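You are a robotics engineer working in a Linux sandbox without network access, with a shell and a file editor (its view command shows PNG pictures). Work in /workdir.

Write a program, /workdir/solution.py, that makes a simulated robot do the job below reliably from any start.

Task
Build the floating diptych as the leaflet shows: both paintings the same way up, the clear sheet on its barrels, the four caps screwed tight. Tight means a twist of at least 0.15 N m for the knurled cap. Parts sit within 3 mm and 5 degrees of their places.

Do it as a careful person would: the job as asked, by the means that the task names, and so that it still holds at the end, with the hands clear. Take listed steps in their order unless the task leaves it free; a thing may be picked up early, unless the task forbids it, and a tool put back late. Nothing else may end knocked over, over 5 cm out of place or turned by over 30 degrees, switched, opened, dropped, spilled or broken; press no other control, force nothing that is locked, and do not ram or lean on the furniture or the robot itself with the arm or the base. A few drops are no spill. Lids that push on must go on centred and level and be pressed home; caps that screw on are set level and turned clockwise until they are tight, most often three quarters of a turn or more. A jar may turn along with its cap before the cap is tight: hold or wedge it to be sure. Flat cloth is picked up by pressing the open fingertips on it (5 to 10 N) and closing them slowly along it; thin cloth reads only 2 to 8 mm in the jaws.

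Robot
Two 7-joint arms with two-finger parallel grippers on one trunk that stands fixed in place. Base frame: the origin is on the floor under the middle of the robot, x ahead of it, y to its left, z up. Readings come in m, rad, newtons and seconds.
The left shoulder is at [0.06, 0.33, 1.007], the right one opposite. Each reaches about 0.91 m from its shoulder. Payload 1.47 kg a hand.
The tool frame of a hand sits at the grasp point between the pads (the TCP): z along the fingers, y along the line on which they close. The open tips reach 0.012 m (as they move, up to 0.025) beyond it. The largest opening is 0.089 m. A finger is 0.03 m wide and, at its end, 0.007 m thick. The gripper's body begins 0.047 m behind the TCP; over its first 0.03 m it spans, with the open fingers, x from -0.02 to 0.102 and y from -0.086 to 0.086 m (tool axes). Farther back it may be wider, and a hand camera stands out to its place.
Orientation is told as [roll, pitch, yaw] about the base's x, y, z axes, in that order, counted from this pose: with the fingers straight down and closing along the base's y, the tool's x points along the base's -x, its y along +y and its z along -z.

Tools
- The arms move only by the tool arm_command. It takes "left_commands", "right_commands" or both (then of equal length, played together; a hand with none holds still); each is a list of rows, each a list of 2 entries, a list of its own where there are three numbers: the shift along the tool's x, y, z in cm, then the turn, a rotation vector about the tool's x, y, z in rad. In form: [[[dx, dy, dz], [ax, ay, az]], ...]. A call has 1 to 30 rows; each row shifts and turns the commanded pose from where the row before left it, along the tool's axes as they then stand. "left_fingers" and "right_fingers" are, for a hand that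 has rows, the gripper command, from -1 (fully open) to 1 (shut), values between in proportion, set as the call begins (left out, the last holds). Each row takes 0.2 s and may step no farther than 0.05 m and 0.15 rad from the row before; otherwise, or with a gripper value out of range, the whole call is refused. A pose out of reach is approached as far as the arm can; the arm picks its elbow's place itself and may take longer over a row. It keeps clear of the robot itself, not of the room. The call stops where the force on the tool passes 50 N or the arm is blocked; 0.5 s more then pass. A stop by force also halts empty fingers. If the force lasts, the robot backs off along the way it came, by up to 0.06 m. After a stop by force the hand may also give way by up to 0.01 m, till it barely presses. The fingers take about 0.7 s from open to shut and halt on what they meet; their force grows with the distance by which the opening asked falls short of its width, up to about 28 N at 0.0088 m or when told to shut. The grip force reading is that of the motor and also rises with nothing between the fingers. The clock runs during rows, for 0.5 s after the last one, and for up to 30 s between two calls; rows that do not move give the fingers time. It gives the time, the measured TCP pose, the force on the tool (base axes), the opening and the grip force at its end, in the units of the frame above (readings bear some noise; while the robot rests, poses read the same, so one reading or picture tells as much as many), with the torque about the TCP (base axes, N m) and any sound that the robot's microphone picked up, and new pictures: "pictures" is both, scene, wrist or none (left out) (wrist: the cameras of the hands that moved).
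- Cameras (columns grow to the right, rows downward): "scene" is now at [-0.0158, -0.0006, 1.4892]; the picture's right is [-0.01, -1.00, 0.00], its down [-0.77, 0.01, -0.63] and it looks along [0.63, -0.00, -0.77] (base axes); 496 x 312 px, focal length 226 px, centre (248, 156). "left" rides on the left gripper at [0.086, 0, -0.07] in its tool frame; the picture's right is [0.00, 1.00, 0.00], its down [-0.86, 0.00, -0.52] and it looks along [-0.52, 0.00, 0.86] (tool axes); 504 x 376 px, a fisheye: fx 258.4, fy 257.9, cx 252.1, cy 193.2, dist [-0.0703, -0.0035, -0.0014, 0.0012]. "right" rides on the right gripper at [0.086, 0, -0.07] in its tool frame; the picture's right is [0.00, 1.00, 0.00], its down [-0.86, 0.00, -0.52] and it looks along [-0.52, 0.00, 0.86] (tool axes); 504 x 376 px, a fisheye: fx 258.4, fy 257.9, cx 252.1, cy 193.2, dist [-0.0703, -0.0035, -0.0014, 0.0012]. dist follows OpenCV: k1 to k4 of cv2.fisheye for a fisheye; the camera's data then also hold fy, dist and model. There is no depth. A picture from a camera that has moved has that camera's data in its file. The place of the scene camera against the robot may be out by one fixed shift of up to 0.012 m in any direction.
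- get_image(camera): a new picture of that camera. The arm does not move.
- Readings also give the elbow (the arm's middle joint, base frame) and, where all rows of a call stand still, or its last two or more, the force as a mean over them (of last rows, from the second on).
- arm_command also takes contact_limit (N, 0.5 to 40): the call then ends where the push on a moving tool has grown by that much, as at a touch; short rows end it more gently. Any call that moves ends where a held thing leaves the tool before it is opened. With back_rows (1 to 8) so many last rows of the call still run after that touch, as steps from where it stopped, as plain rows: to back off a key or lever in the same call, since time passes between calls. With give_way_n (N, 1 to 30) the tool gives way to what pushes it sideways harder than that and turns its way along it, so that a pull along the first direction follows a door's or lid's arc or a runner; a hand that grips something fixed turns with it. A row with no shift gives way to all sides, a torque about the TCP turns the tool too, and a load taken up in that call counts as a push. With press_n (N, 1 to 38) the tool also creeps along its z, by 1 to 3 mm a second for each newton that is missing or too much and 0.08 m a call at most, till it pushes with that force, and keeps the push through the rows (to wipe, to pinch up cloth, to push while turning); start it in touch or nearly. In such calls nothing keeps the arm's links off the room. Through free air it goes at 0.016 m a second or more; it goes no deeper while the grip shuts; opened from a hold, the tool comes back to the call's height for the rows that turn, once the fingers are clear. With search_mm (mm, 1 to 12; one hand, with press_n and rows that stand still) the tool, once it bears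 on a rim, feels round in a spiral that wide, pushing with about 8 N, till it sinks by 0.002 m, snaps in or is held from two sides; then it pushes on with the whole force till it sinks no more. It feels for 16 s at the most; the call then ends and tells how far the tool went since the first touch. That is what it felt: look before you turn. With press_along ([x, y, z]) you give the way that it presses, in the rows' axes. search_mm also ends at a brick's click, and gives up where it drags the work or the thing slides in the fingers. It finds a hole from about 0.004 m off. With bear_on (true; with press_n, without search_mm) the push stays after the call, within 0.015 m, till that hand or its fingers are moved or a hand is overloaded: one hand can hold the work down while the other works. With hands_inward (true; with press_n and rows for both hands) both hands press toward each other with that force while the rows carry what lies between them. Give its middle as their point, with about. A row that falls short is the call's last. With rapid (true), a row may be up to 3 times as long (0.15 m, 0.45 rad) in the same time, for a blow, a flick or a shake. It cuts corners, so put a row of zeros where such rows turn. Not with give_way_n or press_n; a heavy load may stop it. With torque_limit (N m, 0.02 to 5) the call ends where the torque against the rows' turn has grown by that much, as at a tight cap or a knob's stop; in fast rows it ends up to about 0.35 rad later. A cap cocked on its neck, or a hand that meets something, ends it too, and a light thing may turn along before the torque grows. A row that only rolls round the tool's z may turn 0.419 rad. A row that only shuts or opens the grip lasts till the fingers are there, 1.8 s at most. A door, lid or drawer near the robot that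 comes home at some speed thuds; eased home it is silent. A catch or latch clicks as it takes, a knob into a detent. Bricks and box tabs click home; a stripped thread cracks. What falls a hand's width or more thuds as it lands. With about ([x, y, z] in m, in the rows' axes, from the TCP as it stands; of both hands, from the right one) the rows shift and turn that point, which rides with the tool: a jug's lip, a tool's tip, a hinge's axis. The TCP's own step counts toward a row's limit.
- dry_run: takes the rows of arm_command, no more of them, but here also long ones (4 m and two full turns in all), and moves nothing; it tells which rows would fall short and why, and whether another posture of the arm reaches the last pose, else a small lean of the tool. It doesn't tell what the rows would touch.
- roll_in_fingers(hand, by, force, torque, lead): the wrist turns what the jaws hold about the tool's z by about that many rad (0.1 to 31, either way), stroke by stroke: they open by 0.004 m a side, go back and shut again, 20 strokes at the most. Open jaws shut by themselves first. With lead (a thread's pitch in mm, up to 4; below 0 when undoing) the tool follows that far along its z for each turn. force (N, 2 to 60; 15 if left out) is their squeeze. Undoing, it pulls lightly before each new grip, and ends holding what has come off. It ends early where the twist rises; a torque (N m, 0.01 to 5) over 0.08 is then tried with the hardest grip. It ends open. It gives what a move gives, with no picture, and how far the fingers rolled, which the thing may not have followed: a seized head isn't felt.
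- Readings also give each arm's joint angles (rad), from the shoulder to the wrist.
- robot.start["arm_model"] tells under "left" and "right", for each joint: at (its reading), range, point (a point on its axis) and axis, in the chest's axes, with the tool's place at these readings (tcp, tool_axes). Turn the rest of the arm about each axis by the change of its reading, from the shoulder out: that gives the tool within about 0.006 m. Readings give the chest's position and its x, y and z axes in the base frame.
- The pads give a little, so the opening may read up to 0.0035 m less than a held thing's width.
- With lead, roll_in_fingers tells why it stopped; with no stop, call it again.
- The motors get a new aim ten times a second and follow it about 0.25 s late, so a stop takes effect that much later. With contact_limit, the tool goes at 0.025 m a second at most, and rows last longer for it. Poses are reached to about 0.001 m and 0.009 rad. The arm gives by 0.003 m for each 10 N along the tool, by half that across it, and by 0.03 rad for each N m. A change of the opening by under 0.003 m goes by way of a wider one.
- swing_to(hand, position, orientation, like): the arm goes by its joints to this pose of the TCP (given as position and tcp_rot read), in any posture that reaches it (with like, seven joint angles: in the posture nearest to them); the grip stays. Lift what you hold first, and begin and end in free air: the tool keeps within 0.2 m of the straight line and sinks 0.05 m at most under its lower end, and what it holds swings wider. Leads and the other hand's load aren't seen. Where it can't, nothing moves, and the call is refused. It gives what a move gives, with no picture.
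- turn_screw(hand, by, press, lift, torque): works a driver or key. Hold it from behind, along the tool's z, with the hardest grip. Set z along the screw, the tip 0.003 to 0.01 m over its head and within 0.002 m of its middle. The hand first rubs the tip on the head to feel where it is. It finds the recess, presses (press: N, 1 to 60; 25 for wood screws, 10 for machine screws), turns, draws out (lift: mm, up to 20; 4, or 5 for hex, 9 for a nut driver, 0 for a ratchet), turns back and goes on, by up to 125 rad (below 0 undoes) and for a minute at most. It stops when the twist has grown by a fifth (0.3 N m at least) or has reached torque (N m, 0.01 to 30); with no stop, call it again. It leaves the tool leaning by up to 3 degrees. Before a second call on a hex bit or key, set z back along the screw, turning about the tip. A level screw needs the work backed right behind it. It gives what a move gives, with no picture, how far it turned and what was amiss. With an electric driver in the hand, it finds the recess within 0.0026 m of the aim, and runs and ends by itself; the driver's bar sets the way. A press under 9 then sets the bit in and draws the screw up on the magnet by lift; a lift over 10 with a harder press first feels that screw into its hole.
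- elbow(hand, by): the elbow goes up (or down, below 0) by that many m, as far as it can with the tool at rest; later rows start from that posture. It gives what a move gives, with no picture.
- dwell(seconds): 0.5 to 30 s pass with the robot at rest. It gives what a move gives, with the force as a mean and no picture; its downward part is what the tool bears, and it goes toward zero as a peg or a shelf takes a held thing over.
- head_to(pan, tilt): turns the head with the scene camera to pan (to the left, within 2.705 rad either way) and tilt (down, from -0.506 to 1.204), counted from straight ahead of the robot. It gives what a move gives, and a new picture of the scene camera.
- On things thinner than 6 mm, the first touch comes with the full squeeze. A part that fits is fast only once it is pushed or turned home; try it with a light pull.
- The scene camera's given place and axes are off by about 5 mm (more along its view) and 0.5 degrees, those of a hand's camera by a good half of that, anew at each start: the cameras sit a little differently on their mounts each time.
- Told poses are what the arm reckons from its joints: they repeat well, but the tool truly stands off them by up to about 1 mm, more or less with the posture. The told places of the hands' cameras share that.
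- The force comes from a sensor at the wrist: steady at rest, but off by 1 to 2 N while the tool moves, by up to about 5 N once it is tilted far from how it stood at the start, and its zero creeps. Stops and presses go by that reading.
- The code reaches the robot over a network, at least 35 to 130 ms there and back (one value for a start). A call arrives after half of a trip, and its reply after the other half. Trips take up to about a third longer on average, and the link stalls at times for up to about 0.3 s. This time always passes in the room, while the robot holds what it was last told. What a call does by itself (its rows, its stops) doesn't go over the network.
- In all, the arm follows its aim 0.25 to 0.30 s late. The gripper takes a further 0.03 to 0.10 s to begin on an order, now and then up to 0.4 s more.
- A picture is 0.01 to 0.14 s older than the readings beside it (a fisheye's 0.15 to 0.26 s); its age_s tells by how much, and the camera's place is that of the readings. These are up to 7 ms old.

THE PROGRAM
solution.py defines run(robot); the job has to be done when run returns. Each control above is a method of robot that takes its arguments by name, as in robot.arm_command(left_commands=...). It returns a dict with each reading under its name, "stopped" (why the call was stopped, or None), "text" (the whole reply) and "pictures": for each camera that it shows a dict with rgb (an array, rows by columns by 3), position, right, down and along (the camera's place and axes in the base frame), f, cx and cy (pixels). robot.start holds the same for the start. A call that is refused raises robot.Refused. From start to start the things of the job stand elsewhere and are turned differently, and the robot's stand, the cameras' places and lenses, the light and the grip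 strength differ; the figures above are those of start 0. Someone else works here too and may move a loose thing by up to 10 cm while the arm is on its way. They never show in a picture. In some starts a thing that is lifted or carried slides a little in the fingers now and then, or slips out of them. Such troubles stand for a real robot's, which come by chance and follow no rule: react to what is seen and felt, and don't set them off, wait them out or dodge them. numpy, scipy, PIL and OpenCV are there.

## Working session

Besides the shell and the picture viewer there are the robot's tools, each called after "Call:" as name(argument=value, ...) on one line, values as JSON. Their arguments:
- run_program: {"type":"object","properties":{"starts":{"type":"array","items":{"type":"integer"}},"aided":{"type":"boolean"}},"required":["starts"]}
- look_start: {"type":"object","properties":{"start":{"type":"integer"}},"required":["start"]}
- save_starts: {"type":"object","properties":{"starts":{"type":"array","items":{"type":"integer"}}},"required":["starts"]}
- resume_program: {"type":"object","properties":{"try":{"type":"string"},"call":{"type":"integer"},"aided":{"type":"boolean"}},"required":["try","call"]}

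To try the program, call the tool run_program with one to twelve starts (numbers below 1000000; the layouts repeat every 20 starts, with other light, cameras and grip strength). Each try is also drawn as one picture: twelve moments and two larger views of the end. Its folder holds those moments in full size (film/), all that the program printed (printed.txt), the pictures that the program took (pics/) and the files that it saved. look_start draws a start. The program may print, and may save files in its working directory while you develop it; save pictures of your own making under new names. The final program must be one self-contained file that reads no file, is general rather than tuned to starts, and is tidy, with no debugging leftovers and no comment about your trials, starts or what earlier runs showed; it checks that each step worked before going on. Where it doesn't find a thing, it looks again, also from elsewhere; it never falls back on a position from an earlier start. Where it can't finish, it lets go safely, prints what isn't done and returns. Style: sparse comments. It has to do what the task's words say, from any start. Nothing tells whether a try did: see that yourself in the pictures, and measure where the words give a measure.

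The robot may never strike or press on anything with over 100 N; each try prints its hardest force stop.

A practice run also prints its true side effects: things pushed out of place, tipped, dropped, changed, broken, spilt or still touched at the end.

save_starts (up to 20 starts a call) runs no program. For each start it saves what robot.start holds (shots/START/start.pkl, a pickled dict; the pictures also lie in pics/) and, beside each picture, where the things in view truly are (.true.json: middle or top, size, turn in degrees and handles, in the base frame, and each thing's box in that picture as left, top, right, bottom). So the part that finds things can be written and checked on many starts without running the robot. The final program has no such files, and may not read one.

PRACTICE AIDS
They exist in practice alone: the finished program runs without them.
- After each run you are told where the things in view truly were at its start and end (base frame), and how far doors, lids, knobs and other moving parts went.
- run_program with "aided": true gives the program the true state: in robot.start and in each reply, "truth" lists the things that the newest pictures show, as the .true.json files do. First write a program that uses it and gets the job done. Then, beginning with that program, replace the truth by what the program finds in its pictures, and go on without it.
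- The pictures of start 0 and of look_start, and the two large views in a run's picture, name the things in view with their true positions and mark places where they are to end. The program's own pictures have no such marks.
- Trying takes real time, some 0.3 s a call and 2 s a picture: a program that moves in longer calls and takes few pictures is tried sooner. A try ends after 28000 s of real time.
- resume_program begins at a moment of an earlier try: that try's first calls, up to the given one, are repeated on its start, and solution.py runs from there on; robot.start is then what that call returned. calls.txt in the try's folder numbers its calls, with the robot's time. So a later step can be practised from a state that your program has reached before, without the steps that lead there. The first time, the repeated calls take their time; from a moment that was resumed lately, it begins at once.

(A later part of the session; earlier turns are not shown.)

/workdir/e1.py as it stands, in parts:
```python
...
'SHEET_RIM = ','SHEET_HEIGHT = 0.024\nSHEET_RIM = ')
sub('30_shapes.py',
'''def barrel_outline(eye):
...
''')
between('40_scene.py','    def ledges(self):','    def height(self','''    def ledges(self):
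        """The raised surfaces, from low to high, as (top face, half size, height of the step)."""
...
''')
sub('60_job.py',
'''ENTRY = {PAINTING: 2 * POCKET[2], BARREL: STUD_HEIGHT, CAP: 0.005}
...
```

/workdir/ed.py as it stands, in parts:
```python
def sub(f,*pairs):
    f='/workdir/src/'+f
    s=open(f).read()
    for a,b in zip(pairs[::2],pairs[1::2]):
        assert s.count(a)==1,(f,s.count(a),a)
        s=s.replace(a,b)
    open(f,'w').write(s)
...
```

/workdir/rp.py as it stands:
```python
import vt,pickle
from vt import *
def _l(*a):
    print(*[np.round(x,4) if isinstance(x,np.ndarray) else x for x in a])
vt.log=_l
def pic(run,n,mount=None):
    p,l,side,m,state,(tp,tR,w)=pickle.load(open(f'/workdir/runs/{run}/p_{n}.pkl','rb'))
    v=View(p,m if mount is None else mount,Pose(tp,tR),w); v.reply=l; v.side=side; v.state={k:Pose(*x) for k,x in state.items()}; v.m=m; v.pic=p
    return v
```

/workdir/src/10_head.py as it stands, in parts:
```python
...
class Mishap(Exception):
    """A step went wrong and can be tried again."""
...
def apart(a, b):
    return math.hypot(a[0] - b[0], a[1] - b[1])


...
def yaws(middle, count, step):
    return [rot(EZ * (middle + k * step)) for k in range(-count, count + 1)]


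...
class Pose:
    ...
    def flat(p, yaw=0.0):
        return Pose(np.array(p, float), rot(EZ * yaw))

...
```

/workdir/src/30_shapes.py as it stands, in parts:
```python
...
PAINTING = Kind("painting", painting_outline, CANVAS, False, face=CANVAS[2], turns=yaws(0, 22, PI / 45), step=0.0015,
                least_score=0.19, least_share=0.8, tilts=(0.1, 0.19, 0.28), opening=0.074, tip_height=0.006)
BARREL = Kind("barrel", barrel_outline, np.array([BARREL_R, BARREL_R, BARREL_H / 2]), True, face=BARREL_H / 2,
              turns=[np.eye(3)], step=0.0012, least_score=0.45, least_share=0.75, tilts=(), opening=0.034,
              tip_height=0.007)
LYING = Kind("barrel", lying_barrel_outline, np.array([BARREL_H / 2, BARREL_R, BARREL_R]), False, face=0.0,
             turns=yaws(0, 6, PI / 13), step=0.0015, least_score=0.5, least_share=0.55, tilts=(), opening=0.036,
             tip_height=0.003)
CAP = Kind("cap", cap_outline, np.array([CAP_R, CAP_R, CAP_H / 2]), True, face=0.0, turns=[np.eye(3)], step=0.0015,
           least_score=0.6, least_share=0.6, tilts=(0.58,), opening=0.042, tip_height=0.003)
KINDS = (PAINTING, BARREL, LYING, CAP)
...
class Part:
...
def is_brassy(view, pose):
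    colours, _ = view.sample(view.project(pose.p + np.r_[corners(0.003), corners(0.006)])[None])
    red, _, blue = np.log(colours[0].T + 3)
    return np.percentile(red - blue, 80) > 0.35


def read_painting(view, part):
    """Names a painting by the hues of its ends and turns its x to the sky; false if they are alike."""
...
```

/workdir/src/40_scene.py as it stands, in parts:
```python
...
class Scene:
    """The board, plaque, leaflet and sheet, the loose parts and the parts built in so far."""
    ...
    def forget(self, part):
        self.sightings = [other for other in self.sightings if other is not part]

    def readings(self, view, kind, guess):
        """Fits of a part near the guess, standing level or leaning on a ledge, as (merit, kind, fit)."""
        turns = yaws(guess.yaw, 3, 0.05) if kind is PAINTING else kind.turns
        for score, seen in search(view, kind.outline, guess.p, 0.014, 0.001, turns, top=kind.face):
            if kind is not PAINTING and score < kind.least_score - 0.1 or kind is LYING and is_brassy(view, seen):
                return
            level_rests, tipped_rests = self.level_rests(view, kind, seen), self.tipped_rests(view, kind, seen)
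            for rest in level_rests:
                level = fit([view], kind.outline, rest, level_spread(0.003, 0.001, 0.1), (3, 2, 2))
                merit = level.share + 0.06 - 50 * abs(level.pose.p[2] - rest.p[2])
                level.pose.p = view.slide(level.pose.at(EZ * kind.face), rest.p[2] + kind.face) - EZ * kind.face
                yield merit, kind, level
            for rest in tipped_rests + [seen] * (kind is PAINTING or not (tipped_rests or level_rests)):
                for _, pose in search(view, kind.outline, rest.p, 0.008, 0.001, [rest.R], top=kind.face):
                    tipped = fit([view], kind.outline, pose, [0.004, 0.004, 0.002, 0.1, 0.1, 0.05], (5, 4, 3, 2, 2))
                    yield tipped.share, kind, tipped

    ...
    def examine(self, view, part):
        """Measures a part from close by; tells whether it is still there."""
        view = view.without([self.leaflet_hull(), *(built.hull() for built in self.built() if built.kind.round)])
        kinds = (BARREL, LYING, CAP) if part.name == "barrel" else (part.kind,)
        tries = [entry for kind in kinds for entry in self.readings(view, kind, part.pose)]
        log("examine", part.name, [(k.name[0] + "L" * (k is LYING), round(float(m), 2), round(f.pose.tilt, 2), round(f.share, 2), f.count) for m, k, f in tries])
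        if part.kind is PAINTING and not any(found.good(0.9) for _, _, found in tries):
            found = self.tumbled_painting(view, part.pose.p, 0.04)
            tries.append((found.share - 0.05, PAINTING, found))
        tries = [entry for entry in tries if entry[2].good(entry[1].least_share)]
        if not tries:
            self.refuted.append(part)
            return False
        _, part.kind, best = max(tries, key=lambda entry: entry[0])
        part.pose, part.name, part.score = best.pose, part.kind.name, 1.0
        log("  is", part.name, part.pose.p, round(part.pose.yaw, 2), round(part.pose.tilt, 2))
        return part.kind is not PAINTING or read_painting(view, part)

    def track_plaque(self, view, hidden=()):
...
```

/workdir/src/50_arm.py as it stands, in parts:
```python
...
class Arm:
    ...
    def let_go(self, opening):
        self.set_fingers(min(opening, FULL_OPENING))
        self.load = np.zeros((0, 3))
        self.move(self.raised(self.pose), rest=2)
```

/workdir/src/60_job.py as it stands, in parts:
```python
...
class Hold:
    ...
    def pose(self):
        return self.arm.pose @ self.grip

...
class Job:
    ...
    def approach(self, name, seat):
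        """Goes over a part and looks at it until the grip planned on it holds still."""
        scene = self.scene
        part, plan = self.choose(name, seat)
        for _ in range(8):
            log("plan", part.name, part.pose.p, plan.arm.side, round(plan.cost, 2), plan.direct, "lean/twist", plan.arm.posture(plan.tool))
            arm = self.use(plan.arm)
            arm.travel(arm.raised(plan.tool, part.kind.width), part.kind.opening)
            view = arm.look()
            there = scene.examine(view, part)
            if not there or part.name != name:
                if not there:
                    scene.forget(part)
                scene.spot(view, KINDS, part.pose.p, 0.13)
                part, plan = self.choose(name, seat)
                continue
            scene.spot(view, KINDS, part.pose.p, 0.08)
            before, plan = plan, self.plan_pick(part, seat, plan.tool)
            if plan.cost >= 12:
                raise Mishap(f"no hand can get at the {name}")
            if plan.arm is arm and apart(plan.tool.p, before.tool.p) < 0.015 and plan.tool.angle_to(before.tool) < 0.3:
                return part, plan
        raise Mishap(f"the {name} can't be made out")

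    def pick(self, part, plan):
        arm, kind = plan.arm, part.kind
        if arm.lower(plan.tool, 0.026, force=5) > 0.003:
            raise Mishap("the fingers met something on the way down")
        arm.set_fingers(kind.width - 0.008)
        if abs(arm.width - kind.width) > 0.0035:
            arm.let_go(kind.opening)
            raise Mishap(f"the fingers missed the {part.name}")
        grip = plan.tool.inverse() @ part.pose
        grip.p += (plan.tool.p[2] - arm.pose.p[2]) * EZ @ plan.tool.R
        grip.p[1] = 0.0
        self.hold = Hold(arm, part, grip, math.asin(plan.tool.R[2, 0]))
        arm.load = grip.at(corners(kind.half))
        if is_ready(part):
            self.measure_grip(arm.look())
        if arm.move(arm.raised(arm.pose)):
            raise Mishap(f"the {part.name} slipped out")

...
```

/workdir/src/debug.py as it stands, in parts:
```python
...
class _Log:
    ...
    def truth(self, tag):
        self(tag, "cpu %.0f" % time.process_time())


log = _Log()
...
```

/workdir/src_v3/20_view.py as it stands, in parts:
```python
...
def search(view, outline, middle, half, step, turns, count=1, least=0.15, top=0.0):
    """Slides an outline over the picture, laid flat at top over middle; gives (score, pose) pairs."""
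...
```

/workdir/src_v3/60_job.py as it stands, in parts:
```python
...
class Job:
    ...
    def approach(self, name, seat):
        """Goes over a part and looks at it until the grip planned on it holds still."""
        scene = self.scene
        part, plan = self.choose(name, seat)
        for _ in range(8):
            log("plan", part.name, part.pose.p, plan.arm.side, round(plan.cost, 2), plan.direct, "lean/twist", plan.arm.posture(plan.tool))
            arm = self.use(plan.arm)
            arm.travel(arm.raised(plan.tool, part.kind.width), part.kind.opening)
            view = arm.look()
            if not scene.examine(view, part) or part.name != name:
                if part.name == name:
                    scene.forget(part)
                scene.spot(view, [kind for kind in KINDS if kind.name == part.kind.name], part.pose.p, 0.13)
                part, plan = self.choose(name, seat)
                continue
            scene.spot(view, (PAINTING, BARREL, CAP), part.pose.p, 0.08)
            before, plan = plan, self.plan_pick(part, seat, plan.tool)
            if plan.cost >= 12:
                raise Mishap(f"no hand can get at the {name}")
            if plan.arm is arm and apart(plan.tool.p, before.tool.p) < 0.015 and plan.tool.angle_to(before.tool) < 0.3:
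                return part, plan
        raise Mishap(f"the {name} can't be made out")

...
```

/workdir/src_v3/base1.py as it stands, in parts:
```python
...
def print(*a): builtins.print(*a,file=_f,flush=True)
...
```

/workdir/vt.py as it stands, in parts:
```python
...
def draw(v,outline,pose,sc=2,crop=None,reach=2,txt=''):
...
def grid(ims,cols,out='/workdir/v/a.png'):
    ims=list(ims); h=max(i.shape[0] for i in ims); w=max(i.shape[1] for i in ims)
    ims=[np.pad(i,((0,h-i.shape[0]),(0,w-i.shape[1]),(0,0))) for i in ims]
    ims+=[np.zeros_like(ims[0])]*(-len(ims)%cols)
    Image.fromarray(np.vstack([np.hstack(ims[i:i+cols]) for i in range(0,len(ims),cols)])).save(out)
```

```bash
cd /workdir; cat > t32.py <<'E'
from rp import *
import glob,re,tr,time
vt.log=lambda *a:None
from multiprocessing import Pool
def one(d):
    out=[]
    run=d[5:]; s=int(d.split('start')[1]); T=tr.truth(s%20)
    plan=None;n=None;seen=0
    for l in open(d+'/log.txt'):
        m=re.match(r'\d+ plan (\w+) \[(.*?)\]',l)
        if m: plan=(m[1],np.array(m[2].split(),float))
        if '   pic' in l: n=int(l.split()[2])
        m=re.match(r'\d+ examine (\w+) (.*) \[(.*?)\] (\S+)',l)
        if m:
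            seen+=1
            if seen>22: break
            v=pic(run,n); sc=Scene(); sc.__dict__.update(v.state)
            kind={'barrel':BARREL,'cap':CAP}.get(plan[0],PAINTING)
            part=Part(kind,Pose.flat(plan[1],float(m[4])),plan[0])
            t0=time.time(); rs=[(k.name[0]+'L'*(k is LYING),round(float(mm),2),round(f.share,2)) for k in ((BARREL,LYING,CAP) if kind is BARREL else (kind,)) for mm,k,f in sc.readings(v,k,part.pose)]
            ok=sc.examine(v,part)
            t=min(T,key=lambda t:apart(t['centre'],plan[1]))
            near='%s tilt%d d%.0f'%(t['name'].split()[-1] if 'paint' not in t['name'] else t['name'][:6],t['tilt'],1000*apart(t['centre'],part.pose.p)) if apart(t['centre'],plan[1])<0.025 else '-'
            flag=not(ok and near!='-' and apart(t['centre'],part.pose.p)<0.003 and (part.kind is LYING)==(t['tilt']==90)) or max(r[2] for r in rs)<0.85 or part.kind is LYING
            if flag: out.append(f"{run} #{n} {plan[0]} -> {ok} {part.name}{'L'*(part.kind is LYING)} truth {near} {rs} {time.time()-t0:.1f}s")
    return out
if __name__=='__main__':
    for o in Pool(4).map(one,sorted(glob.glob('runs/01[01]_*'))):
        for l in o: print(l[:200])
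E
nproc; time python t32.py
```

```text
2
010_start42 #40 barrel -> False barrel truth - [] 0.0s
010_start42 #43 barrel -> False barrel truth - [] 0.1s
010_start42 #44 barrel -> True barrel truth - [('b', 1.05, 1.0), ('bL', 0.52, 0.46)] 0.1s
010_start42 #61 cap -> True cap truth cap tilt0 d1 [('c', 0.68, 0.62)] 0.0s
010_start42 #70 cap -> True cap truth cap tilt0 d5 [('c', 0.68, 0.62), ('c', 0.93, 0.93)] 0.1s
010_start42 #71 cap -> True cap truth cap tilt0 d1 [('c', 0.84, 0.8)] 0.0s
010_start42 #74 cap -> True cap truth - [('c', 0.68, 0.62)] 0.0s
010_start42 #84 cap -> True cap truth cap tilt0 d1 [('c', 0.68, 0.62)] 0.0s
010_start42 #86 cap -> False cap truth - [('c', 0.63, 0.57)] 0.0s
010_start42 #87 cap -> True cap truth - [('c', 0.68, 0.62)] 0.0s
010_start42 #89 cap -> True cap truth - [('c', 0.65, 0.6)] 0.0s
010_start42 #91 cap -> True cap truth - [('c', 0.73, 0.68)] 0.0s
010_start42 #93 cap -> True cap truth - [('c', 0.67, 0.62)] 0.0s
010_start44 #25 evening -> True evening truth - [('p', 0.83, 0.88), ('p', 1.0, 1.0)] 0.1s
010_start44 #53 cap -> True cap truth cap tilt0 d1 [('c', 0.8, 0.75)] 0.0s
010_start44 #62 cap -> True cap truth cap tilt0 d1 [('c', 0.79, 0.75)] 0.0s
010_start44 #65 cap -> True cap truth - [('c', 0.87, 0.82)] 0.0s
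010_start44 #68 cap -> True cap truth - [('c', 0.86, 0.82)] 0.0s
010_start44 #72 cap -> True cap truth - [('c', 0.79, 0.75)] 0.0s
010_start44 #78 cap -> True cap truth - [('c', 0.84, 0.8)] 0.0s
010_start47 #64 cap -> True cap truth cap tilt0 d0 [('c', 0.88, 0.82), ('c', 0.72, 0.72)] 0.1s
010_start47 #70 cap -> True cap truth cap tilt0 d0 [('c', 0.85, 0.8)] 0.0s
010_start47 #72 cap -> True cap truth - [('c', 0.8, 0.75)] 0.0s
010_start47 #78 cap -> True cap truth cap tilt0 d1 [('c', 0.82, 0.78), ('c', 0.75, 0.75)] 0.1s
010_start56 #39 barrel -> True barrel truth - [('b', 1.03, 1.0), ('bL', 0.52, 0.46)] 0.1s
010_start56 #51 cap -> True cap truth cap tilt0 d0 [('c', 0.79, 0.75)] 0.0s
010_start56 #57 cap -> True cap truth cap tilt0 d1 [('c', 0.8, 0.75)] 0.0s
010_start56 #63 cap -> True cap truth cap tilt0 d1 [('c', 0.78, 0.72)] 0.0s
010_start56 #69 cap -> True cap truth cap tilt0 d1 [('c', 0.87, 0.82)] 0.0s
010_start58 #49 cap -> True cap truth cap tilt0 d1 [('c', 0.73, 0.68)] 0.0s
010_start58 #53 cap -> True cap truth cap tilt0 d0 [('c', 0.71, 0.65)] 0.0s
010_start58 #57 cap -> True cap truth - [('c', 0.76, 0.72)] 0.0s
010_start58 #61 cap -> True cap truth - [('c', 0.74, 0.7)] 0.0s
010_start58 #67 cap -> True cap truth - [('c', 0.79, 0.75)] 0.0s
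010_start58 #71 cap -> True cap truth - [('c', 0.79, 0.75)] 0.0s
010_start58 #75 cap -> True cap truth - [('c', 0.77, 0.72)] 0.0s
010_start58 #83 cap -> True cap truth - [('c', 0.84, 0.8)] 0.0s
011_start42 #25 summer -> True summer truth board tilt0 d40 [('p', 0.48, 0.45), ('p', 0.43, 0.43)] 0.1s
011_start42 #33 summer -> True summer truth board tilt0 d41 [('p', 0.48, 0.45), ('p', 0.44, 0.44)] 0.3s
011_start42 #39 summer -> False summer truth - [('p', 0.44, 0.41), ('p', 0.45, 0.45)] 2.7s
011_start42 #52 summer -> True summer truth board tilt0 d41 [('p', 0.49, 0.46), ('p', 0.48, 0.48)] 0.5s
011_start42 #64 summer -> False summer truth - [('p', 0.39, 0.43), ('p', 0.52, 0.52)] 1.3s
011_start42 #77 summer -> True summer truth board tilt0 d40 [('p', 0.5, 0.46), ('p', 0.42, 0.42)] 0.2s
011_start42 #90 summer -> True summer truth - [('p', 0.49, 0.44), ('p', 0.43, 0.43)] 0.1s
011_start42 #96 summer -> True evening truth - [('p', 0.39, 0.36), ('p', 0.41, 0.41)] 0.4s
011_start42 #102 summer -> False summer truth - [('p', 0.46, 0.44), ('p', 0.54, 0.54)] 1.3s
011_start42 #110 summer -> True evening truth - [('p', 0.42, 0.37), ('p', 0.38, 0.38)] 0.4s
011_start42 #116 summer -> True summer truth board tilt0 d40 [('p', 0.47, 0.43), ('p', 0.43, 0.43)] 0.1s
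011_start42 #122 summer -> True summer truth board tilt0 d40 [('p', 0.5, 0.46), ('p', 0.43, 0.43)] 0.1s
011_start42 #152 summer -> True summer truth - [('p', 0.5, 0.46), ('p', 0.5, 0.5)] 0.1s
011_start42 #165 summer -> False summer truth - [('p', 0.47, 0.49), ('p', 0.54, 0.54)] 1.3s
011_start42 #178 summer -> False summer truth - [('p', 0.47, 0.46), ('p', 0.53, 0.53)] 1.3s
011_start42 #186 summer -> True summer truth - [('p', 0.52, 0.47), ('p', 0.49, 0.49)] 0.1s
011_start42 #192 summer -> True summer truth board tilt0 d37 [('p', 0.48, 0.44), ('p', 0.46, 0.46)] 1.3s
011_start42 #205 summer -> False summer truth - [('p', 0.54, 0.49), ('p', 0.52, 0.52)] 1.3s
011_start42 #217 summer -> True summer truth board tilt0 d40 [('p', 0.48, 0.45), ('p', 0.41, 0.41)] 0.7s
011_start42 #219 summer -> False summer truth - [('p', 0.32, 0.32), ('p', 0.32, 0.32)] 1.2s
011_start42 #227 summer -> True summer truth - [('p', 0.51, 0.47), ('p', 0.5, 0.5)] 0.1s
011_start44 #65 cap -> True cap truth cap tilt0 d1 [('c', 0.83, 0.8)] 0.0s
011_start44 #71 cap -> True cap truth cap tilt0 d1 [('c', 0.68, 0.62)] 0.0s
011_start44 #77 cap -> True cap truth cap tilt0 d1 [('c', 0.74, 0.7)] 0.0s
011_start44 #83 cap -> True cap truth cap tilt0 d1 [('c', 0.74, 0.7)] 0.0s
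011_start46 #51 cap -> True cap truth cap tilt0 d1 [('c', 0.78, 0.72)] 0.0s
011_start46 #57 cap -> True cap truth cap tilt0 d1 [('c', 0.66, 0.6)] 0.0s
011_start46 #59 cap -> True cap truth - [('c', 0.87, 0.82)] 0.0s
011_start46 #65 cap -> True cap truth cap tilt0 d1 [('c', 0.82, 0.78)] 0.0s
011_start46 #71 cap -> True cap truth cap tilt0 d0 [('c', 0.79, 0.75)] 0.0s
011_start52 #43 barrel -> True barrelL truth barrel tilt90 d2 [('b', 0.41, 0.35), ('bL', 0.84, 0.79)] 0.1s
011_start52 #44 barrel -> False barrel truth - [('b', 0.69, 0.68), ('bL', 0.43, 0.41)] 0.1s
011_start52 #45 barrel -> True barrelL truth barrel tilt90 d2 [('bL', 0.77, 0.71)] 0.1s
011_start52 #55 barrel -> False barrel truth - [] 0.0s
011_start52 #56 barrel -> False barrel truth - [] 0.0s
011_start52 #58 barrel -> False barrel truth - [('b', 0.31, 0.25)] 0.1s
011_start52 #59 barrel -> False barrel truth - [('b', 0.3, 0.25)] 0.1s
011_start52 #65 barrel -> False barrel truth barrel tilt90 d2 [('bL', 0.53, 0.53)] 0.1s
011_start52 #66 barrel -> False barrel truth - [] 0.0s
011_start52 #79 barrel -> False barrel truth - [('b', 0.4, 0.35)] 0.1s
011_start52 #80 barrel -> False barrel truth - [] 0.1s
011_start52 #81 barrel -> False barrel truth - [] 0.0s
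011_start52 #82 barrel -> False barrel truth - [] 0.0s
011_start52 #83 barrel -> False barrel truth - [('b', 0.31, 0.28)] 0.1s
011_start58 #54 cap -> True cap truth cap tilt0 d1 [('c', 0.75, 0.7)] 0.0s
011_start58 #60 cap -> True cap truth cap tilt0 d0 [('c', 0.88, 0.82)] 0.0s
011_start58 #66 cap -> True cap truth cap tilt0 d1 [('c', 0.82, 0.78)] 0.0s
011_start58 #72 cap -> True cap truth cap tilt0 d1 [('c', 0.85, 0.8)] 0.0s
011_start59 #37 barrel -> True barrelL truth barrel tilt90 d2 [('b', 0.3, 0.25), ('bL', 0.9, 0.85)] 0.1s
011_start59 #38 barrel -> True barrelL truth barrel tilt90 d1 [('b', 0.56, 0.53), ('bL', 0.99, 0.94)] 0.1s
011_start59 #39 barrel -> True barrelL truth - [('b', 0.31, 0.25), ('bL', 0.88, 0.82)] 0.1s
011_start59 #40 barrel -> True barrelL truth - [('b', 0.33, 0.28), ('bL', 0.82, 0.76)] 0.1s
011_start59 #41 barrel -> True barrelL truth - [('b', 0.33, 0.28), ('bL', 0.85, 0.79)] 0.1s
011_start59 #42 barrel -> True barrelL truth - [('b', 0.33, 0.28), ('bL', 0.82, 0.76)] 0.1s
011_start59 #43 barrel -> True barrelL truth - [('b', 0.32, 0.28), ('bL', 0.73, 0.68)] 0.1s
011_start59 #44 barrel -> True barrelL truth - [('b', 0.33, 0.28), ('bL', 0.72, 0.68)] 0.1s
011_start59 #45 barrel -> True barrelL truth - [('b', 0.32, 0.28), ('bL', 0.88, 0.82)] 0.1s
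011_start59 #46 barrel -> True barrelL truth - [('b', 0.28, 0.23), ('bL', 0.81, 0.76)] 0.1s
011_start59 #47 barrel -> True barrelL truth - [('b', 0.31, 0.25), ('bL', 0.76, 0.71)] 0.1s
011_start59 #48 barrel -> True barrelL truth - [('b', 0.38, 0.33), ('bL', 0.85, 0.79)] 0.1s
011_start59 #49 barrel -> True barrelL truth - [('b', 0.33, 0.28), ('bL', 0.73, 0.68)] 0.1s
011_start59 #50 barrel -> True barrelL truth - [('b', 0.38, 0.33), ('bL', 0.88, 0.82)] 0.1s
011_start59 #51 barrel -> True barrelL truth - [('b', 0.27, 0.23), ('bL', 0.82, 0.76)] 0.1s
011_start59 #52 barrel -> True barrelL truth - [('b', 0.33, 0.28), ('bL', 0.79, 0.74)] 0.1s
011_start59 #53 barrel -> True barrelL truth - [('b', 0.28, 0.23), ('bL', 0.85, 0.79)] 0.1s
011_start60 #38 barrel -> True barrelL truth barrel tilt90 d2 [('bL', 0.8, 0.76)] 0.1s
011_start60 #39 barrel -> True barrelL truth barrel tilt90 d2 [('b', 0.26, 0.23), ('bL', 0.76, 0.71)] 0.1s
011_start60 #40 barrel -> True barrelL truth - [('b', 0.3, 0.25), ('bL', 0.76, 0.71)] 0.1s
011_start60 #41 barrel -> True barrelL truth - [('b', 0.41, 0.35), ('bL', 0.76, 0.71)] 0.1s
011_start60 #42 barrel -> True barrelL truth - [('b', 0.33, 0.28), ('bL', 0.73, 0.68)] 0.1s
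011_start60 #43 barrel -> True barrelL truth - [('b', 0.23, 0.17), ('bL', 0.68, 0.62)] 0.1s
011_start60 #44 barrel -> True barrelL truth - [('b', 0.28, 0.23), ('bL', 0.69, 0.65)] 0.1s
011_start60 #45 barrel -> True barrelL truth - [('b', 0.33, 0.28), ('bL', 0.82, 0.76)] 0.1s
011_start60 #46 barrel -> True barrelL truth - [('b', 0.31, 0.25), ('bL', 0.84, 0.79)] 0.1s
011_start60 #47 barrel -> True barrelL truth - [('b', 0.28, 0.23), ('bL', 0.8, 0.75)] 0.1s
011_start60 #48 barrel -> True barrelL truth - [('b', 0.36, 0.3), ('bL', 0.68, 0.65)] 0.1s
011_start60 #49 barrel -> True barrelL truth - [('b', 0.25, 0.2), ('bL', 0.87, 0.82)] 0.0s
011_start60 #50 barrel -> True barrelL truth - [('b', 0.2, 0.15), ('bL', 0.75, 0.71)] 0.0s
011_start60 #51 barrel -> True barrelL truth - [('b', 0.25, 0.2), ('bL', 0.72, 0.68)] 0.0s
011_start60 #53 barrel -> True barrelL truth - [('b', 0.27, 0.23), ('bL', 0.73, 0.68)] 0.1s
011_start60 #54 barrel -> True barrelL truth - [('b', 0.38, 0.33), ('bL', 0.85, 0.79)] 0.0s
011_start60 #55 barrel -> True barrelL truth - [('b', 0.21, 0.15), ('bL', 0.85, 0.79)] 0.0s
011_start63 #56 barrel -> False barrel truth - [('bL', 0.52, 0.46)] 0.1s
011_start63 #57 barrel -> False barrel truth - [] 0.0s
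011_start63 #58 barrel -> False barrel truth - [] 0.0s
011_start63 #64 barrel -> False barrel truth cap tilt30 d24 [] 0.0s
011_start63 #70 barrel -> False barrel truth - [] 0.0s
011_start63 #78 barrel -> True barrelL truth barrel tilt90 d1 [('bL', 0.79, 0.74)] 0.1s
011_start63 #84 barrel -> False barrel truth - [] 0.0s
011_start63 #85 barrel -> False barrel truth - [] 0.0s
011_start63 #86 barrel -> False barrel truth - [] 0.0s
011_start63 #87 barrel -> False barrel truth - [] 0.0s
011_start63 #88 barrel -> False barrel truth - [] 0.0s
011_start63 #89 barrel -> False barrel truth - [] 0.0s
011_start63 #90 barrel -> True barrelL truth barrel tilt90 d0 [('bL', 0.94, 0.89)] 0.0s
011_start63 #91 barrel -> True barrelL truth barrel tilt90 d2 [('bL', 0.91, 0.85)] 0.0s
011_start63 #97 barrel -> True barrelL truth barrel tilt90 d1 [('bL', 0.78, 0.74)] 0.0s
011_start63 #105 barrel -> False barrel truth - [('bL', 0.48, 0.43)] 0.0s
011_start63 #106 barrel -> False barrel truth - [('b', 0.38, 0.33)] 0.0s
real	0m17.058s
user	0m21.655s
sys	0m0.465s
```

```bash
cd /workdir; cat > t33.py <<'E'
from rp import *
import re
vt.log=lambda *a:None
ims=[]
for run,ns in (('010_start42',(61,70,86)),('011_start44',(71,)),('011_start46',(57,)),('011_start52',(65,43)),('011_start60',(43,))):
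    plan=None
    for l in open(f'runs/{run}/log.txt'):
        m=re.match(r'\d+ plan (\w+) \[(.*?)\]',l)
        if m: plan=(m[1],np.array(m[2].split(),float))
        if '   pic' in l and int(l.split()[2]) in ns:
            n=int(l.split()[2]); v=pic(run,n); sc=Scene(); sc.__dict__.update(v.state)
            kind=CAP if plan[0]=='cap' else LYING
            mm,k,f=max(sc.readings(v,kind,Pose.flat(plan[1])),key=lambda e:e[0])
            ims.append(draw(v,kind.outline,f.pose,5,36,txt=f'{run} {n} {f.share:.2f}'))
grid(ims,4)
E
python t33.py
```

```text
(no output)
```

View /workdir/v/a.png

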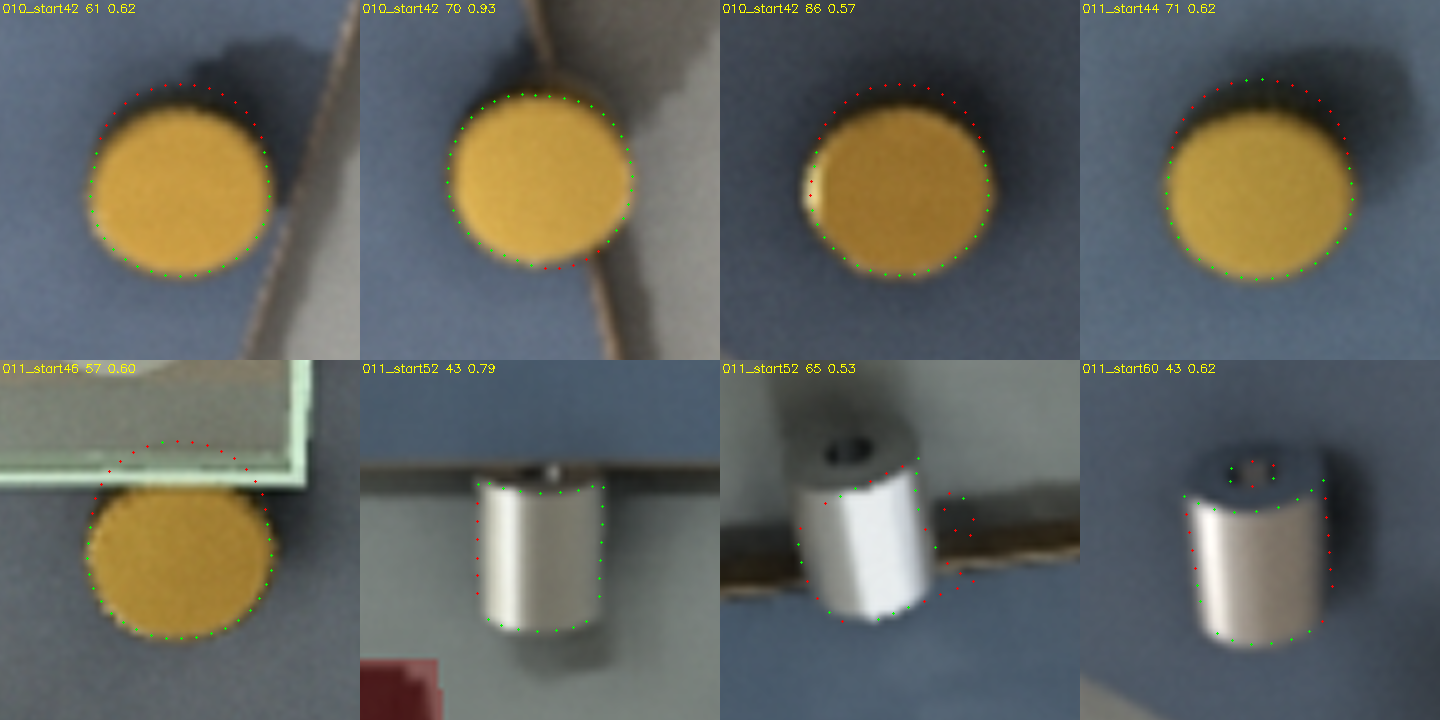

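```bash
cd /workdir; python - <<'E'
from ed import *
sub('30_shapes.py','least_score=0.6, least_share=0.6','least_score=0.6, least_share=0.5')
sub('40_scene.py','''        turns = yaws(guess.yaw, 3, 0.05) if kind is PAINTING else kind.turns
        for score, seen in search(view, kind.outline, guess.p, 0.014, 0.001, turns, top=kind.face):
            if kind is not PAINTING and score < kind.least_score - 0.1 or kind is LYING and is_brassy(view, seen):
                return
''','''        groups = [yaws(guess.yaw, 3, 0.05)] if kind is PAINTING else [[turn] for turn in kind.turns]
        least = max(0.15, kind.least_score - 0.1)
        for _, seen in itertools.chain(*(search(view, kind.outline, guess.p, 0.014, 0.001, turns, 1, least, kind.face)
                                         for turns in groups)):
            if kind is LYING and is_brassy(view, seen):
                continue
''')
E
sed -i "s/flag=not(ok/flag=plan[0]=='barrel' and s in (52,63) or not ok and near!='-' or ok and near!='-' and (part.kind is LYING)!=(t['tilt']==90) #/" t32.py; sed -i "s/for mm,k,f in sc.readings(v,k,part.pose)\]/for mm,k,f in sc.readings(v,k,part.pose)]; rs=sorted(rs,key=lambda r:-r[1])[:4]/" t32.py; python t32.py; python build.py; python chk.py | tail -2
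```

```text
011_start52 #25 barrel -> True barrel truth barrel tilt0 d2 [('b', 1.06, 1.0), ('bL', 0.49, 0.43), ('bL', 0.45, 0.39), ('bL', 0.45, 0.39)] 0.3s
011_start52 #29 barrel -> True barrel truth barrel tilt0 d2 [('b', 1.04, 1.0), ('bL', 0.73, 0.68)] 0.1s
011_start52 #33 barrel -> True barrel truth barrel tilt0 d2 [('b', 1.06, 1.0), ('bL', 0.48, 0.43), ('bL', 0.48, 0.43), ('bL', 0.48, 0.43)] 0.3s
011_start52 #42 barrel -> True cap truth cap tilt0 d3 [('c', 0.91, 0.88)] 0.1s
011_start52 #43 barrel -> True barrelL truth barrel tilt90 d2 [('bL', 0.88, 0.82), ('bL', 0.84, 0.79), ('bL', 0.84, 0.79), ('bL', 0.44, 0.39)] 0.3s
011_start52 #44 barrel -> False barrel truth - [('b', 0.69, 0.68), ('bL', 0.45, 0.39), ('bL', 0.43, 0.41), ('bL', 0.38, 0.36)] 0.3s
011_start52 #45 barrel -> True barrelL truth barrel tilt90 d2 [('bL', 0.77, 0.71), ('bL', 0.76, 0.71), ('bL', 0.59, 0.59), ('bL', 0.52, 0.46)] 0.4s
011_start52 #46 barrel -> True cap truth cap tilt0 d2 [('c', 1.0, 0.95)] 0.1s
011_start52 #47 barrel -> True cap truth cap tilt0 d2 [('c', 0.99, 0.95)] 0.1s
011_start52 #55 barrel -> False barrel truth - [] 0.1s
011_start52 #56 barrel -> False barrel truth - [] 0.1s
011_start52 #58 barrel -> False barrel truth - [('b', 0.31, 0.25)] 0.1s
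011_start52 #59 barrel -> False barrel truth - [('b', 0.3, 0.25)] 0.1s
011_start52 #65 barrel -> True barrelL truth barrel tilt90 d2 [('bL', 0.82, 0.76), ('bL', 0.82, 0.76), ('bL', 0.54, 0.54), ('bL', 0.53, 0.47)] 0.4s
011_start52 #66 barrel -> False barrel truth - [] 0.1s
011_start52 #79 barrel -> False barrel truth - [('b', 0.4, 0.35)] 0.1s
011_start52 #80 barrel -> False barrel truth - [] 0.1s
011_start52 #81 barrel -> False barrel truth - [] 0.1s
011_start52 #82 barrel -> False barrel truth - [] 0.1s
011_start52 #83 barrel -> False barrel truth - [('b', 0.31, 0.28)] 0.1s
011_start63 #30 barrel -> True barrel truth barrel tilt0 d1 [('b', 1.06, 1.0), ('bL', 0.59, 0.54), ('bL', 0.56, 0.5), ('bL', 0.52, 0.47)] 0.3s
011_start63 #34 barrel -> True barrel truth barrel tilt0 d1 [('b', 1.05, 1.0), ('bL', 0.62, 0.57), ('bL', 0.62, 0.57), ('bL', 0.61, 0.56)] 0.3s
011_start63 #38 barrel -> True barrel truth barrel tilt0 d1 [('b', 1.06, 1.0), ('bL', 0.58, 0.54), ('bL', 0.52, 0.46), ('bL', 0.48, 0.43)] 0.3s
011_start63 #56 barrel -> False barrel truth - [('bL', 0.55, 0.5), ('bL', 0.52, 0.46)] 0.1s
011_start63 #57 barrel -> False barrel truth - [] 0.1s
011_start63 #58 barrel -> False barrel truth - [] 0.1s
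011_start63 #64 barrel -> False barrel truth cap tilt30 d24 [] 0.1s
011_start63 #70 barrel -> False barrel truth - [] 0.1s
011_start63 #78 barrel -> True barrelL truth barrel tilt90 d1 [('bL', 0.82, 0.76), ('bL', 0.79, 0.74), ('bL', 0.55, 0.5), ('bL', 0.5, 0.46)] 0.3s
011_start63 #84 barrel -> False barrel truth - [] 0.0s
011_start63 #85 barrel -> False barrel truth - [] 0.1s
011_start63 #86 barrel -> False barrel truth - [] 0.1s
011_start63 #87 barrel -> False barrel truth - [] 0.1s
011_start63 #88 barrel -> False barrel truth - [] 0.1s
011_start63 #89 barrel -> False barrel truth - [] 0.1s
011_start63 #90 barrel -> True barrelL truth barrel tilt90 d0 [('bL', 0.95, 0.89), ('bL', 0.94, 0.89), ('bL', 0.92, 0.86), ('bL', 0.48, 0.43)] 0.3s
011_start63 #91 barrel -> True barrelL truth barrel tilt90 d2 [('bL', 0.91, 0.85), ('bL', 0.66, 0.61), ('bL', 0.58, 0.53), ('bL', 0.51, 0.47)] 0.3s
011_start63 #97 barrel -> True barrelL truth barrel tilt90 d1 [('bL', 0.78, 0.74), ('bL', 0.78, 0.74), ('bL', 0.52, 0.46), ('bL', 0.51, 0.46)] 0.3s
011_start63 #105 barrel -> True barrelL truth - [('bL', 0.63, 0.57), ('bL', 0.59, 0.54), ('bL', 0.49, 0.43), ('bL', 0.48, 0.43)] 0.2s
011_start63 #106 barrel -> False barrel truth - [('b', 0.38, 0.33)] 0.1s
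1762 lines
unused globals []
long lines 38
```

```bash
cd /workdir; python - <<'E'
from ed import *
sub('30_shapes.py','least_score=0.5, least_share=0.55','least_score=0.5, least_share=0.6')
sub('40_scene.py','''            self.refuted.append(part)
            return False
''','''            self.refute(part)
            return False
''','''    def readings(self''','''    def refute(self, part):
        """Forgets a sighting that came to nothing, and trusts later ones in its place less."""
        self.forget(part)
        self.refuted.append(part)

    def readings(self''')
sub('60_job.py','''            there = scene.examine(view, part)
            if not there or part.name != name:
                if not there:
                    scene.forget(part)
''','''            if not scene.examine(view, part) or part.name != name:
''','''            raise Mishap("the fingers met something on the way down")''','''            self.scene.refute(part)
            raise Mishap("the fingers met something on the way down")''','''            arm.let_go(kind.opening)
            raise Mishap(f"the fingers missed''','''            arm.let_go(kind.opening)
            self.scene.refute(part)
            raise Mishap(f"the fingers missed''')
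sub('40_scene.py','''        if not tries:
            self.refute(part)
            return False
        _, part.kind, best = max(tries, key=lambda entry: entry[0])
        part.pose, part.name, part.score = best.pose, part.kind.name, 1.0
        log("  is", part.name, part.pose.p, round(part.pose.yaw, 2), round(part.pose.tilt, 2))
        return part.kind is not PAINTING or read_painting(view, part)
''','''        if tries:
            _, part.kind, best = max(tries, key=lambda entry: entry[0])
            part.pose, part.name, part.score = best.pose, part.kind.name, 1.0
            log("  is", part.name, part.pose.p, round(part.pose.yaw, 2), round(part.pose.tilt, 2))
            if part.kind is not PAINTING or read_painting(view, part):
                return True
        self.refute(part)
        return False
''')
E
python build.py; python chk.py | tail -2
```

```text
1767 lines
unused globals []
long lines 38
```

Call:
run_program(starts=[60,63,59,52,42,41])

```text
start 60: the program ran to its end; ended at 1209 s after 473 calls; force stops 0; side effects: none; picture: runs/014_start60/film.png
truly, at the start (base frame, m): summer painting middle [0.487, 0.153, 0.756], turned -51.0 degrees; evening painting middle [0.675, -0.17, 0.756], turned -90.0 degrees; clear cover sheet middle [0.625, 0.32, 0.796], turned -90.0 degrees; spacer barrel middle [0.713, -0.491, 0.751], turned 164.0 degrees; spacer barrel middle [0.463, -0.055, 0.76], turned 145.0 degrees; spacer barrel middle [0.794, -0.33, 0.749], turned 93.0 degrees; spacer barrel middle [0.696, -0.325, 0.76], turned -179.0 degrees; knurled cap middle [0.497, -0.113, 0.756], turned -62.0 degrees; knurled cap middle [0.433, -0.22, 0.753], turned -61.0 degrees; knurled cap middle [0.497, -0.464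, 0.747], turned 152.0 degrees; knurled cap middle [0.777, -0.256, 0.753], turned -141.0 degrees; blue work board middle [0.605, 0.02, 0.767], turned -90.0 degrees; walnut plaque middle [0.635, 0.02, 0.774], turned -90.0 degrees
truly, at the end (base frame, m): summer painting middle [0.631, 0.057, 0.77], turned -91.0 degrees; evening painting middle [0.629, -0.017, 0.77], turned -91.0 degrees; clear cover sheet middle [0.63, 0.021, 0.791], turned -92.0 degrees; spacer barrel middle [0.687, -0.071, 0.778], turned -180.0 degrees; spacer barrel middle [0.693, 0.109, 0.778], turned 129.0 degrees; spacer barrel middle [0.568, -0.067, 0.778], turned -44.0 degrees; spacer barrel middle [0.574, 0.113, 0.778], turned -135.0 degrees; knurled cap middle [0.693, 0.109, 0.8], turned -67.0 degrees; knurled cap middle [0.573, 0.112, 0.8], turned -36.0 degrees; knurled cap middle [0.688, -0.071, 0.8], turned -154.0 degrees; knurled cap middle [0.568, -0.068, 0.8], turned -139.0 degrees
The diptych is built.

start 63: the program ran to its end; ended at 989 s after 339 calls; force stops 0; side effects: none; picture: runs/014_start63/film.png
truly, at the start (base frame, m): summer painting middle [0.406, -0.201, 0.756], turned 139.0 degrees; evening painting middle [0.334, -0.008, 0.756], turned -131.0 degrees; clear cover sheet middle [0.475, 0.32, 0.796], turned -90.0 degrees; spacer barrel middle [0.439, -0.437, 0.749], turned -170.0 degrees; spacer barrel middle [0.295, -0.331, 0.76], turned -171.0 degrees; spacer barrel middle [0.301, -0.133, 0.76], turned -118.0 degrees; spacer barrel middle [0.526, -0.286, 0.76], turned 137.0 degrees; knurled cap middle [0.557, -0.226, 0.756], turned -15.0 degrees; knurled cap middle [0.282, -0.175, 0.752], turned -165.0 degrees; knurled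 cap middle [0.338, -0.427, 0.753], turned -76.0 degrees; knurled cap middle [0.309, -0.282, 0.756], turned 46.0 degrees; walnut plaque middle [0.485, 0.02, 0.774], turned -90.0 degrees; blue work board middle [0.455, 0.02, 0.767], turned -90.0 degrees; diptych leaflet middle [0.74, 0.144, 0.873], turned -93.0 degrees
truly, at the end (base frame, m): summer painting middle [0.484, 0.057, 0.77], turned -90.0 degrees; evening painting middle [0.483, -0.016, 0.77], turned -90.0 degrees; clear cover sheet middle [0.483, 0.022, 0.791], turned -90.0 degrees; spacer barrel middle [0.423, -0.07, 0.778], turned 53.0 degrees; spacer barrel middle [0.424, 0.111, 0.778], turned -111.0 degrees; spacer barrel middle [0.544, -0.069, 0.778], turned -149.0 degrees; spacer barrel middle [0.544, 0.111, 0.778], turned 167.0 degrees; knurled cap middle [0.544, 0.111, 0.8], turned -1.0 degrees; knurled cap middle [0.423, -0.069, 0.8], turned -168.0 degrees; knurled cap middle [0.424, 0.111, 0.8], turned 36.0 degrees; knurled cap middle [0.543, -0.069, 0.8], turned 9.0 degrees
The diptych is built.

start 59: the program ran to its end; ended at 902 s after 337 calls; force stops 0; side effects: none; picture: runs/014_start59/film.png
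truly, at the start (base frame, m): summer painting middle [0.422, -0.11, 0.756], turned 113.0 degrees; evening painting middle [0.662, -0.18, 0.756], turned -122.0 degrees; clear cover sheet middle [0.575, 0.32, 0.796], turned -90.0 degrees; spacer barrel middle [0.455, 0.017, 0.76], turned -37.0 degrees; spacer barrel middle [0.688, -0.342, 0.76], turned 175.0 degrees; spacer barrel middle [0.689, 0.031, 0.76], turned -79.0 degrees; spacer barrel middle [0.361, -0.173, 0.749], turned -96.0 degrees; knurled cap middle [0.771, -0.293, 0.747], turned -27.0 degrees; knurled cap middle [0.384, -0.229, 0.753], turned 87.0 degrees; knurled cap middle [0.57, -0.289, 0.756], turned 32.0 degrees; knurled cap middle [0.552, -0.427, 0.753], turned 25.0 degrees; blue work board middle [0.555, 0.02, 0.767], turned -90.0 degrees; walnut plaque middle [0.585, 0.02, 0.774], turned -90.0 degrees
truly, at the end (base frame, m): summer painting middle [0.585, 0.058, 0.77], turned -90.0 degrees; evening painting middle [0.585, -0.016, 0.77], turned -90.0 degrees; clear cover sheet middle [0.585, 0.021, 0.791], turned -90.0 degrees; spacer barrel middle [0.644, 0.112, 0.778], turned -67.0 degrees; spacer barrel middle [0.646, -0.068, 0.778], turned -153.0 degrees; spacer barrel middle [0.525, 0.111, 0.778], turned -63.0 degrees; spacer barrel middle [0.525, -0.069, 0.778], turned 85.0 degrees; knurled cap middle [0.645, -0.068, 0.8], turned -29.0 degrees; knurled cap middle [0.525, -0.069, 0.8], turned 66.0 degrees; knurled cap middle [0.644, 0.112, 0.8], turned 74.0 degrees; knurled cap middle [0.524, 0.111, 0.8], turned 132.0 degrees
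The diptych is built.

start 52: the program ran to its end; ended at 1232 s after 646 calls; force stops 0; side effects: fl barrel0 on the floor; picture: runs/014_start52/film.png
truly, at the start (base frame, m): summer painting middle [0.436, -0.06, 0.756], turned 104.0 degrees; evening painting middle [0.393, 0.052, 0.756], turned -165.0 degrees; clear cover sheet middle [0.575, 0.42, 0.796], turned -90.0 degrees; spacer barrel middle [0.414, -0.362, 0.751], turned -40.0 degrees; spacer barrel middle [0.534, -0.332, 0.749], turned -1.0 degrees; spacer barrel middle [0.625, -0.317, 0.76], turned 59.0 degrees; spacer barrel middle [0.635, -0.197, 0.76], turned -56.0 degrees; knurled cap middle [0.513, -0.148, 0.756], turned 111.0 degrees; knurled cap middle [0.673, -0.31, 0.756], turned -171.0 degrees; knurled cap middle [0.593, -0.201, 0.756], turned 97.0 degrees; knurled cap middle [0.364, -0.128, 0.747], turned -19.0 degrees; walnut plaque middle [0.585, 0.12, 0.774], turned -90.0 degrees; blue work board middle [0.555, 0.12, 0.767], turned -90.0 degrees
truly, at the end (base frame, m): summer painting middle [0.584, 0.157, 0.77], turned -90.0 degrees; evening painting middle [0.586, 0.083, 0.77], turned -90.0 degrees; clear cover sheet middle [0.575, 0.42, 0.796], turned -90.0 degrees; spacer barrel middle [0.525, 0.21, 0.778], turned 118.0 degrees; spacer barrel middle [0.644, 0.21, 0.778], turned -12.0 degrees; knurled cap middle [0.513, -0.148, 0.756], turned 111.0 degrees; knurled cap middle [0.593, -0.201, 0.756], turned 97.0 degrees; knurled cap middle [0.364, -0.128, 0.747], turned -19.0 degrees
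Not finished, stopped at setting a barrel: the barrel can't be made out.

start 42: the program ran to its end; ended at 711 s after 486 calls; force stops 0; side effects: none; picture: runs/014_start42/film.png
truly, at the start (base frame, m): summer painting middle [0.474, -0.213, 0.756], turned -5.0 degrees; evening painting middle [0.751, -0.274, 0.753], turned -151.0 degrees; clear cover sheet middle [0.575, 0.32, 0.796], turned -90.0 degrees; spacer barrel middle [0.396, -0.326, 0.76], turned 96.0 degrees; spacer barrel middle [0.416, 0.001, 0.76], turned -155.0 degrees; spacer barrel middle [0.473, -0.046, 0.76], turned 137.0 degrees; spacer barrel middle [0.504, -0.358, 0.76], turned 64.0 degrees; knurled cap middle [0.665, -0.178, 0.756], turned -40.0 degrees; knurled cap middle [0.665, -0.416, 0.756], turned 62.0 degrees; knurled cap middle [0.672, -0.284, 0.756], turned 84.0 degrees; knurled cap middle [0.541, -0.401, 0.756], turned 145.0 degrees; blue work board middle [0.555, 0.02, 0.767], turned -90.0 degrees; walnut plaque middle [0.585, 0.02, 0.774], turned -90.0 degrees; diptych leaflet middle [0.868, 0.071, 0.873], turned -86.0 degrees
truly, at the end (base frame, m): summer painting middle [0.586, 0.058, 0.77], turned -90.0 degrees; evening painting middle [0.579, -0.016, 0.773], turned -90.0 degrees; clear cover sheet middle [0.575, 0.32, 0.796], turned -90.0 degrees; spacer barrel middle [0.396, -0.326, 0.76], turned 96.0 degrees; spacer barrel middle [0.416, 0.001, 0.76], turned -155.0 degrees; spacer barrel middle [0.473, -0.046, 0.76], turned 137.0 degrees; spacer barrel middle [0.504, -0.358, 0.76], turned 64.0 degrees; knurled cap middle [0.665, -0.178, 0.756], turned -40.0 degrees; knurled cap middle [0.672, -0.284, 0.756], turned 84.0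 degrees; knurled cap middle [0.541, -0.401, 0.756], turned 145.0 degrees
Not finished, stopped at setting the evening painting: no hand can get at the evening.

start 41: the program ran to its end; ended at 945 s after 331 calls; force stops 0; side effects: none; picture: runs/014_start41/film.png
truly, at the start (base frame, m): summer painting middle [0.381, -0.274, 0.756], turned -52.0 degrees; evening painting middle [0.725, -0.136, 0.747], turned -53.0 degrees; clear cover sheet middle [0.525, 0.42, 0.796], turned -90.0 degrees; spacer barrel middle [0.621, -0.075, 0.76], turned 155.0 degrees; spacer barrel middle [0.648, 0.027, 0.76], turned 105.0 degrees; spacer barrel middle [0.657, -0.276, 0.76], turned 66.0 degrees; spacer barrel middle [0.54, -0.072, 0.76], turned 45.0 degrees; knurled cap middle [0.43, -0.375, 0.747], turned -83.0 degrees; knurled cap middle [0.426, 0.003, 0.756], turned -65.0 degrees; knurled cap middle [0.348, -0.091, 0.756], turned 50.0 degrees; knurled cap middle [0.601, -0.328, 0.753], turned -151.0 degrees; blue work board middle [0.505, 0.12, 0.767], turned -90.0 degrees; walnut plaque middle [0.535, 0.12, 0.774], turned -90.0 degrees; diptych leaflet middle [0.821, 0.159, 0.873], turned -99.0 degrees
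truly, at the end (base frame, m): summer painting middle [0.535, 0.158, 0.77], turned -90.0 degrees; evening painting middle [0.535, 0.084, 0.77], turned -91.0 degrees; clear cover sheet middle [0.535, 0.121, 0.791], turned -91.0 degrees; spacer barrel middle [0.476, 0.212, 0.778], turned 140.0 degrees; spacer barrel middle [0.474, 0.032, 0.778], turned -15.0 degrees; spacer barrel middle [0.595, 0.21, 0.778], turned 96.0 degrees; spacer barrel middle [0.595, 0.031, 0.778], turned 45.0 degrees; knurled cap middle [0.474, 0.031, 0.8], turned -74.0 degrees; knurled cap middle [0.595, 0.21, 0.8], turned -54.0 degrees; knurled cap middle [0.475, 0.211, 0.8], turned 54.0 degrees
The diptych is built.
```

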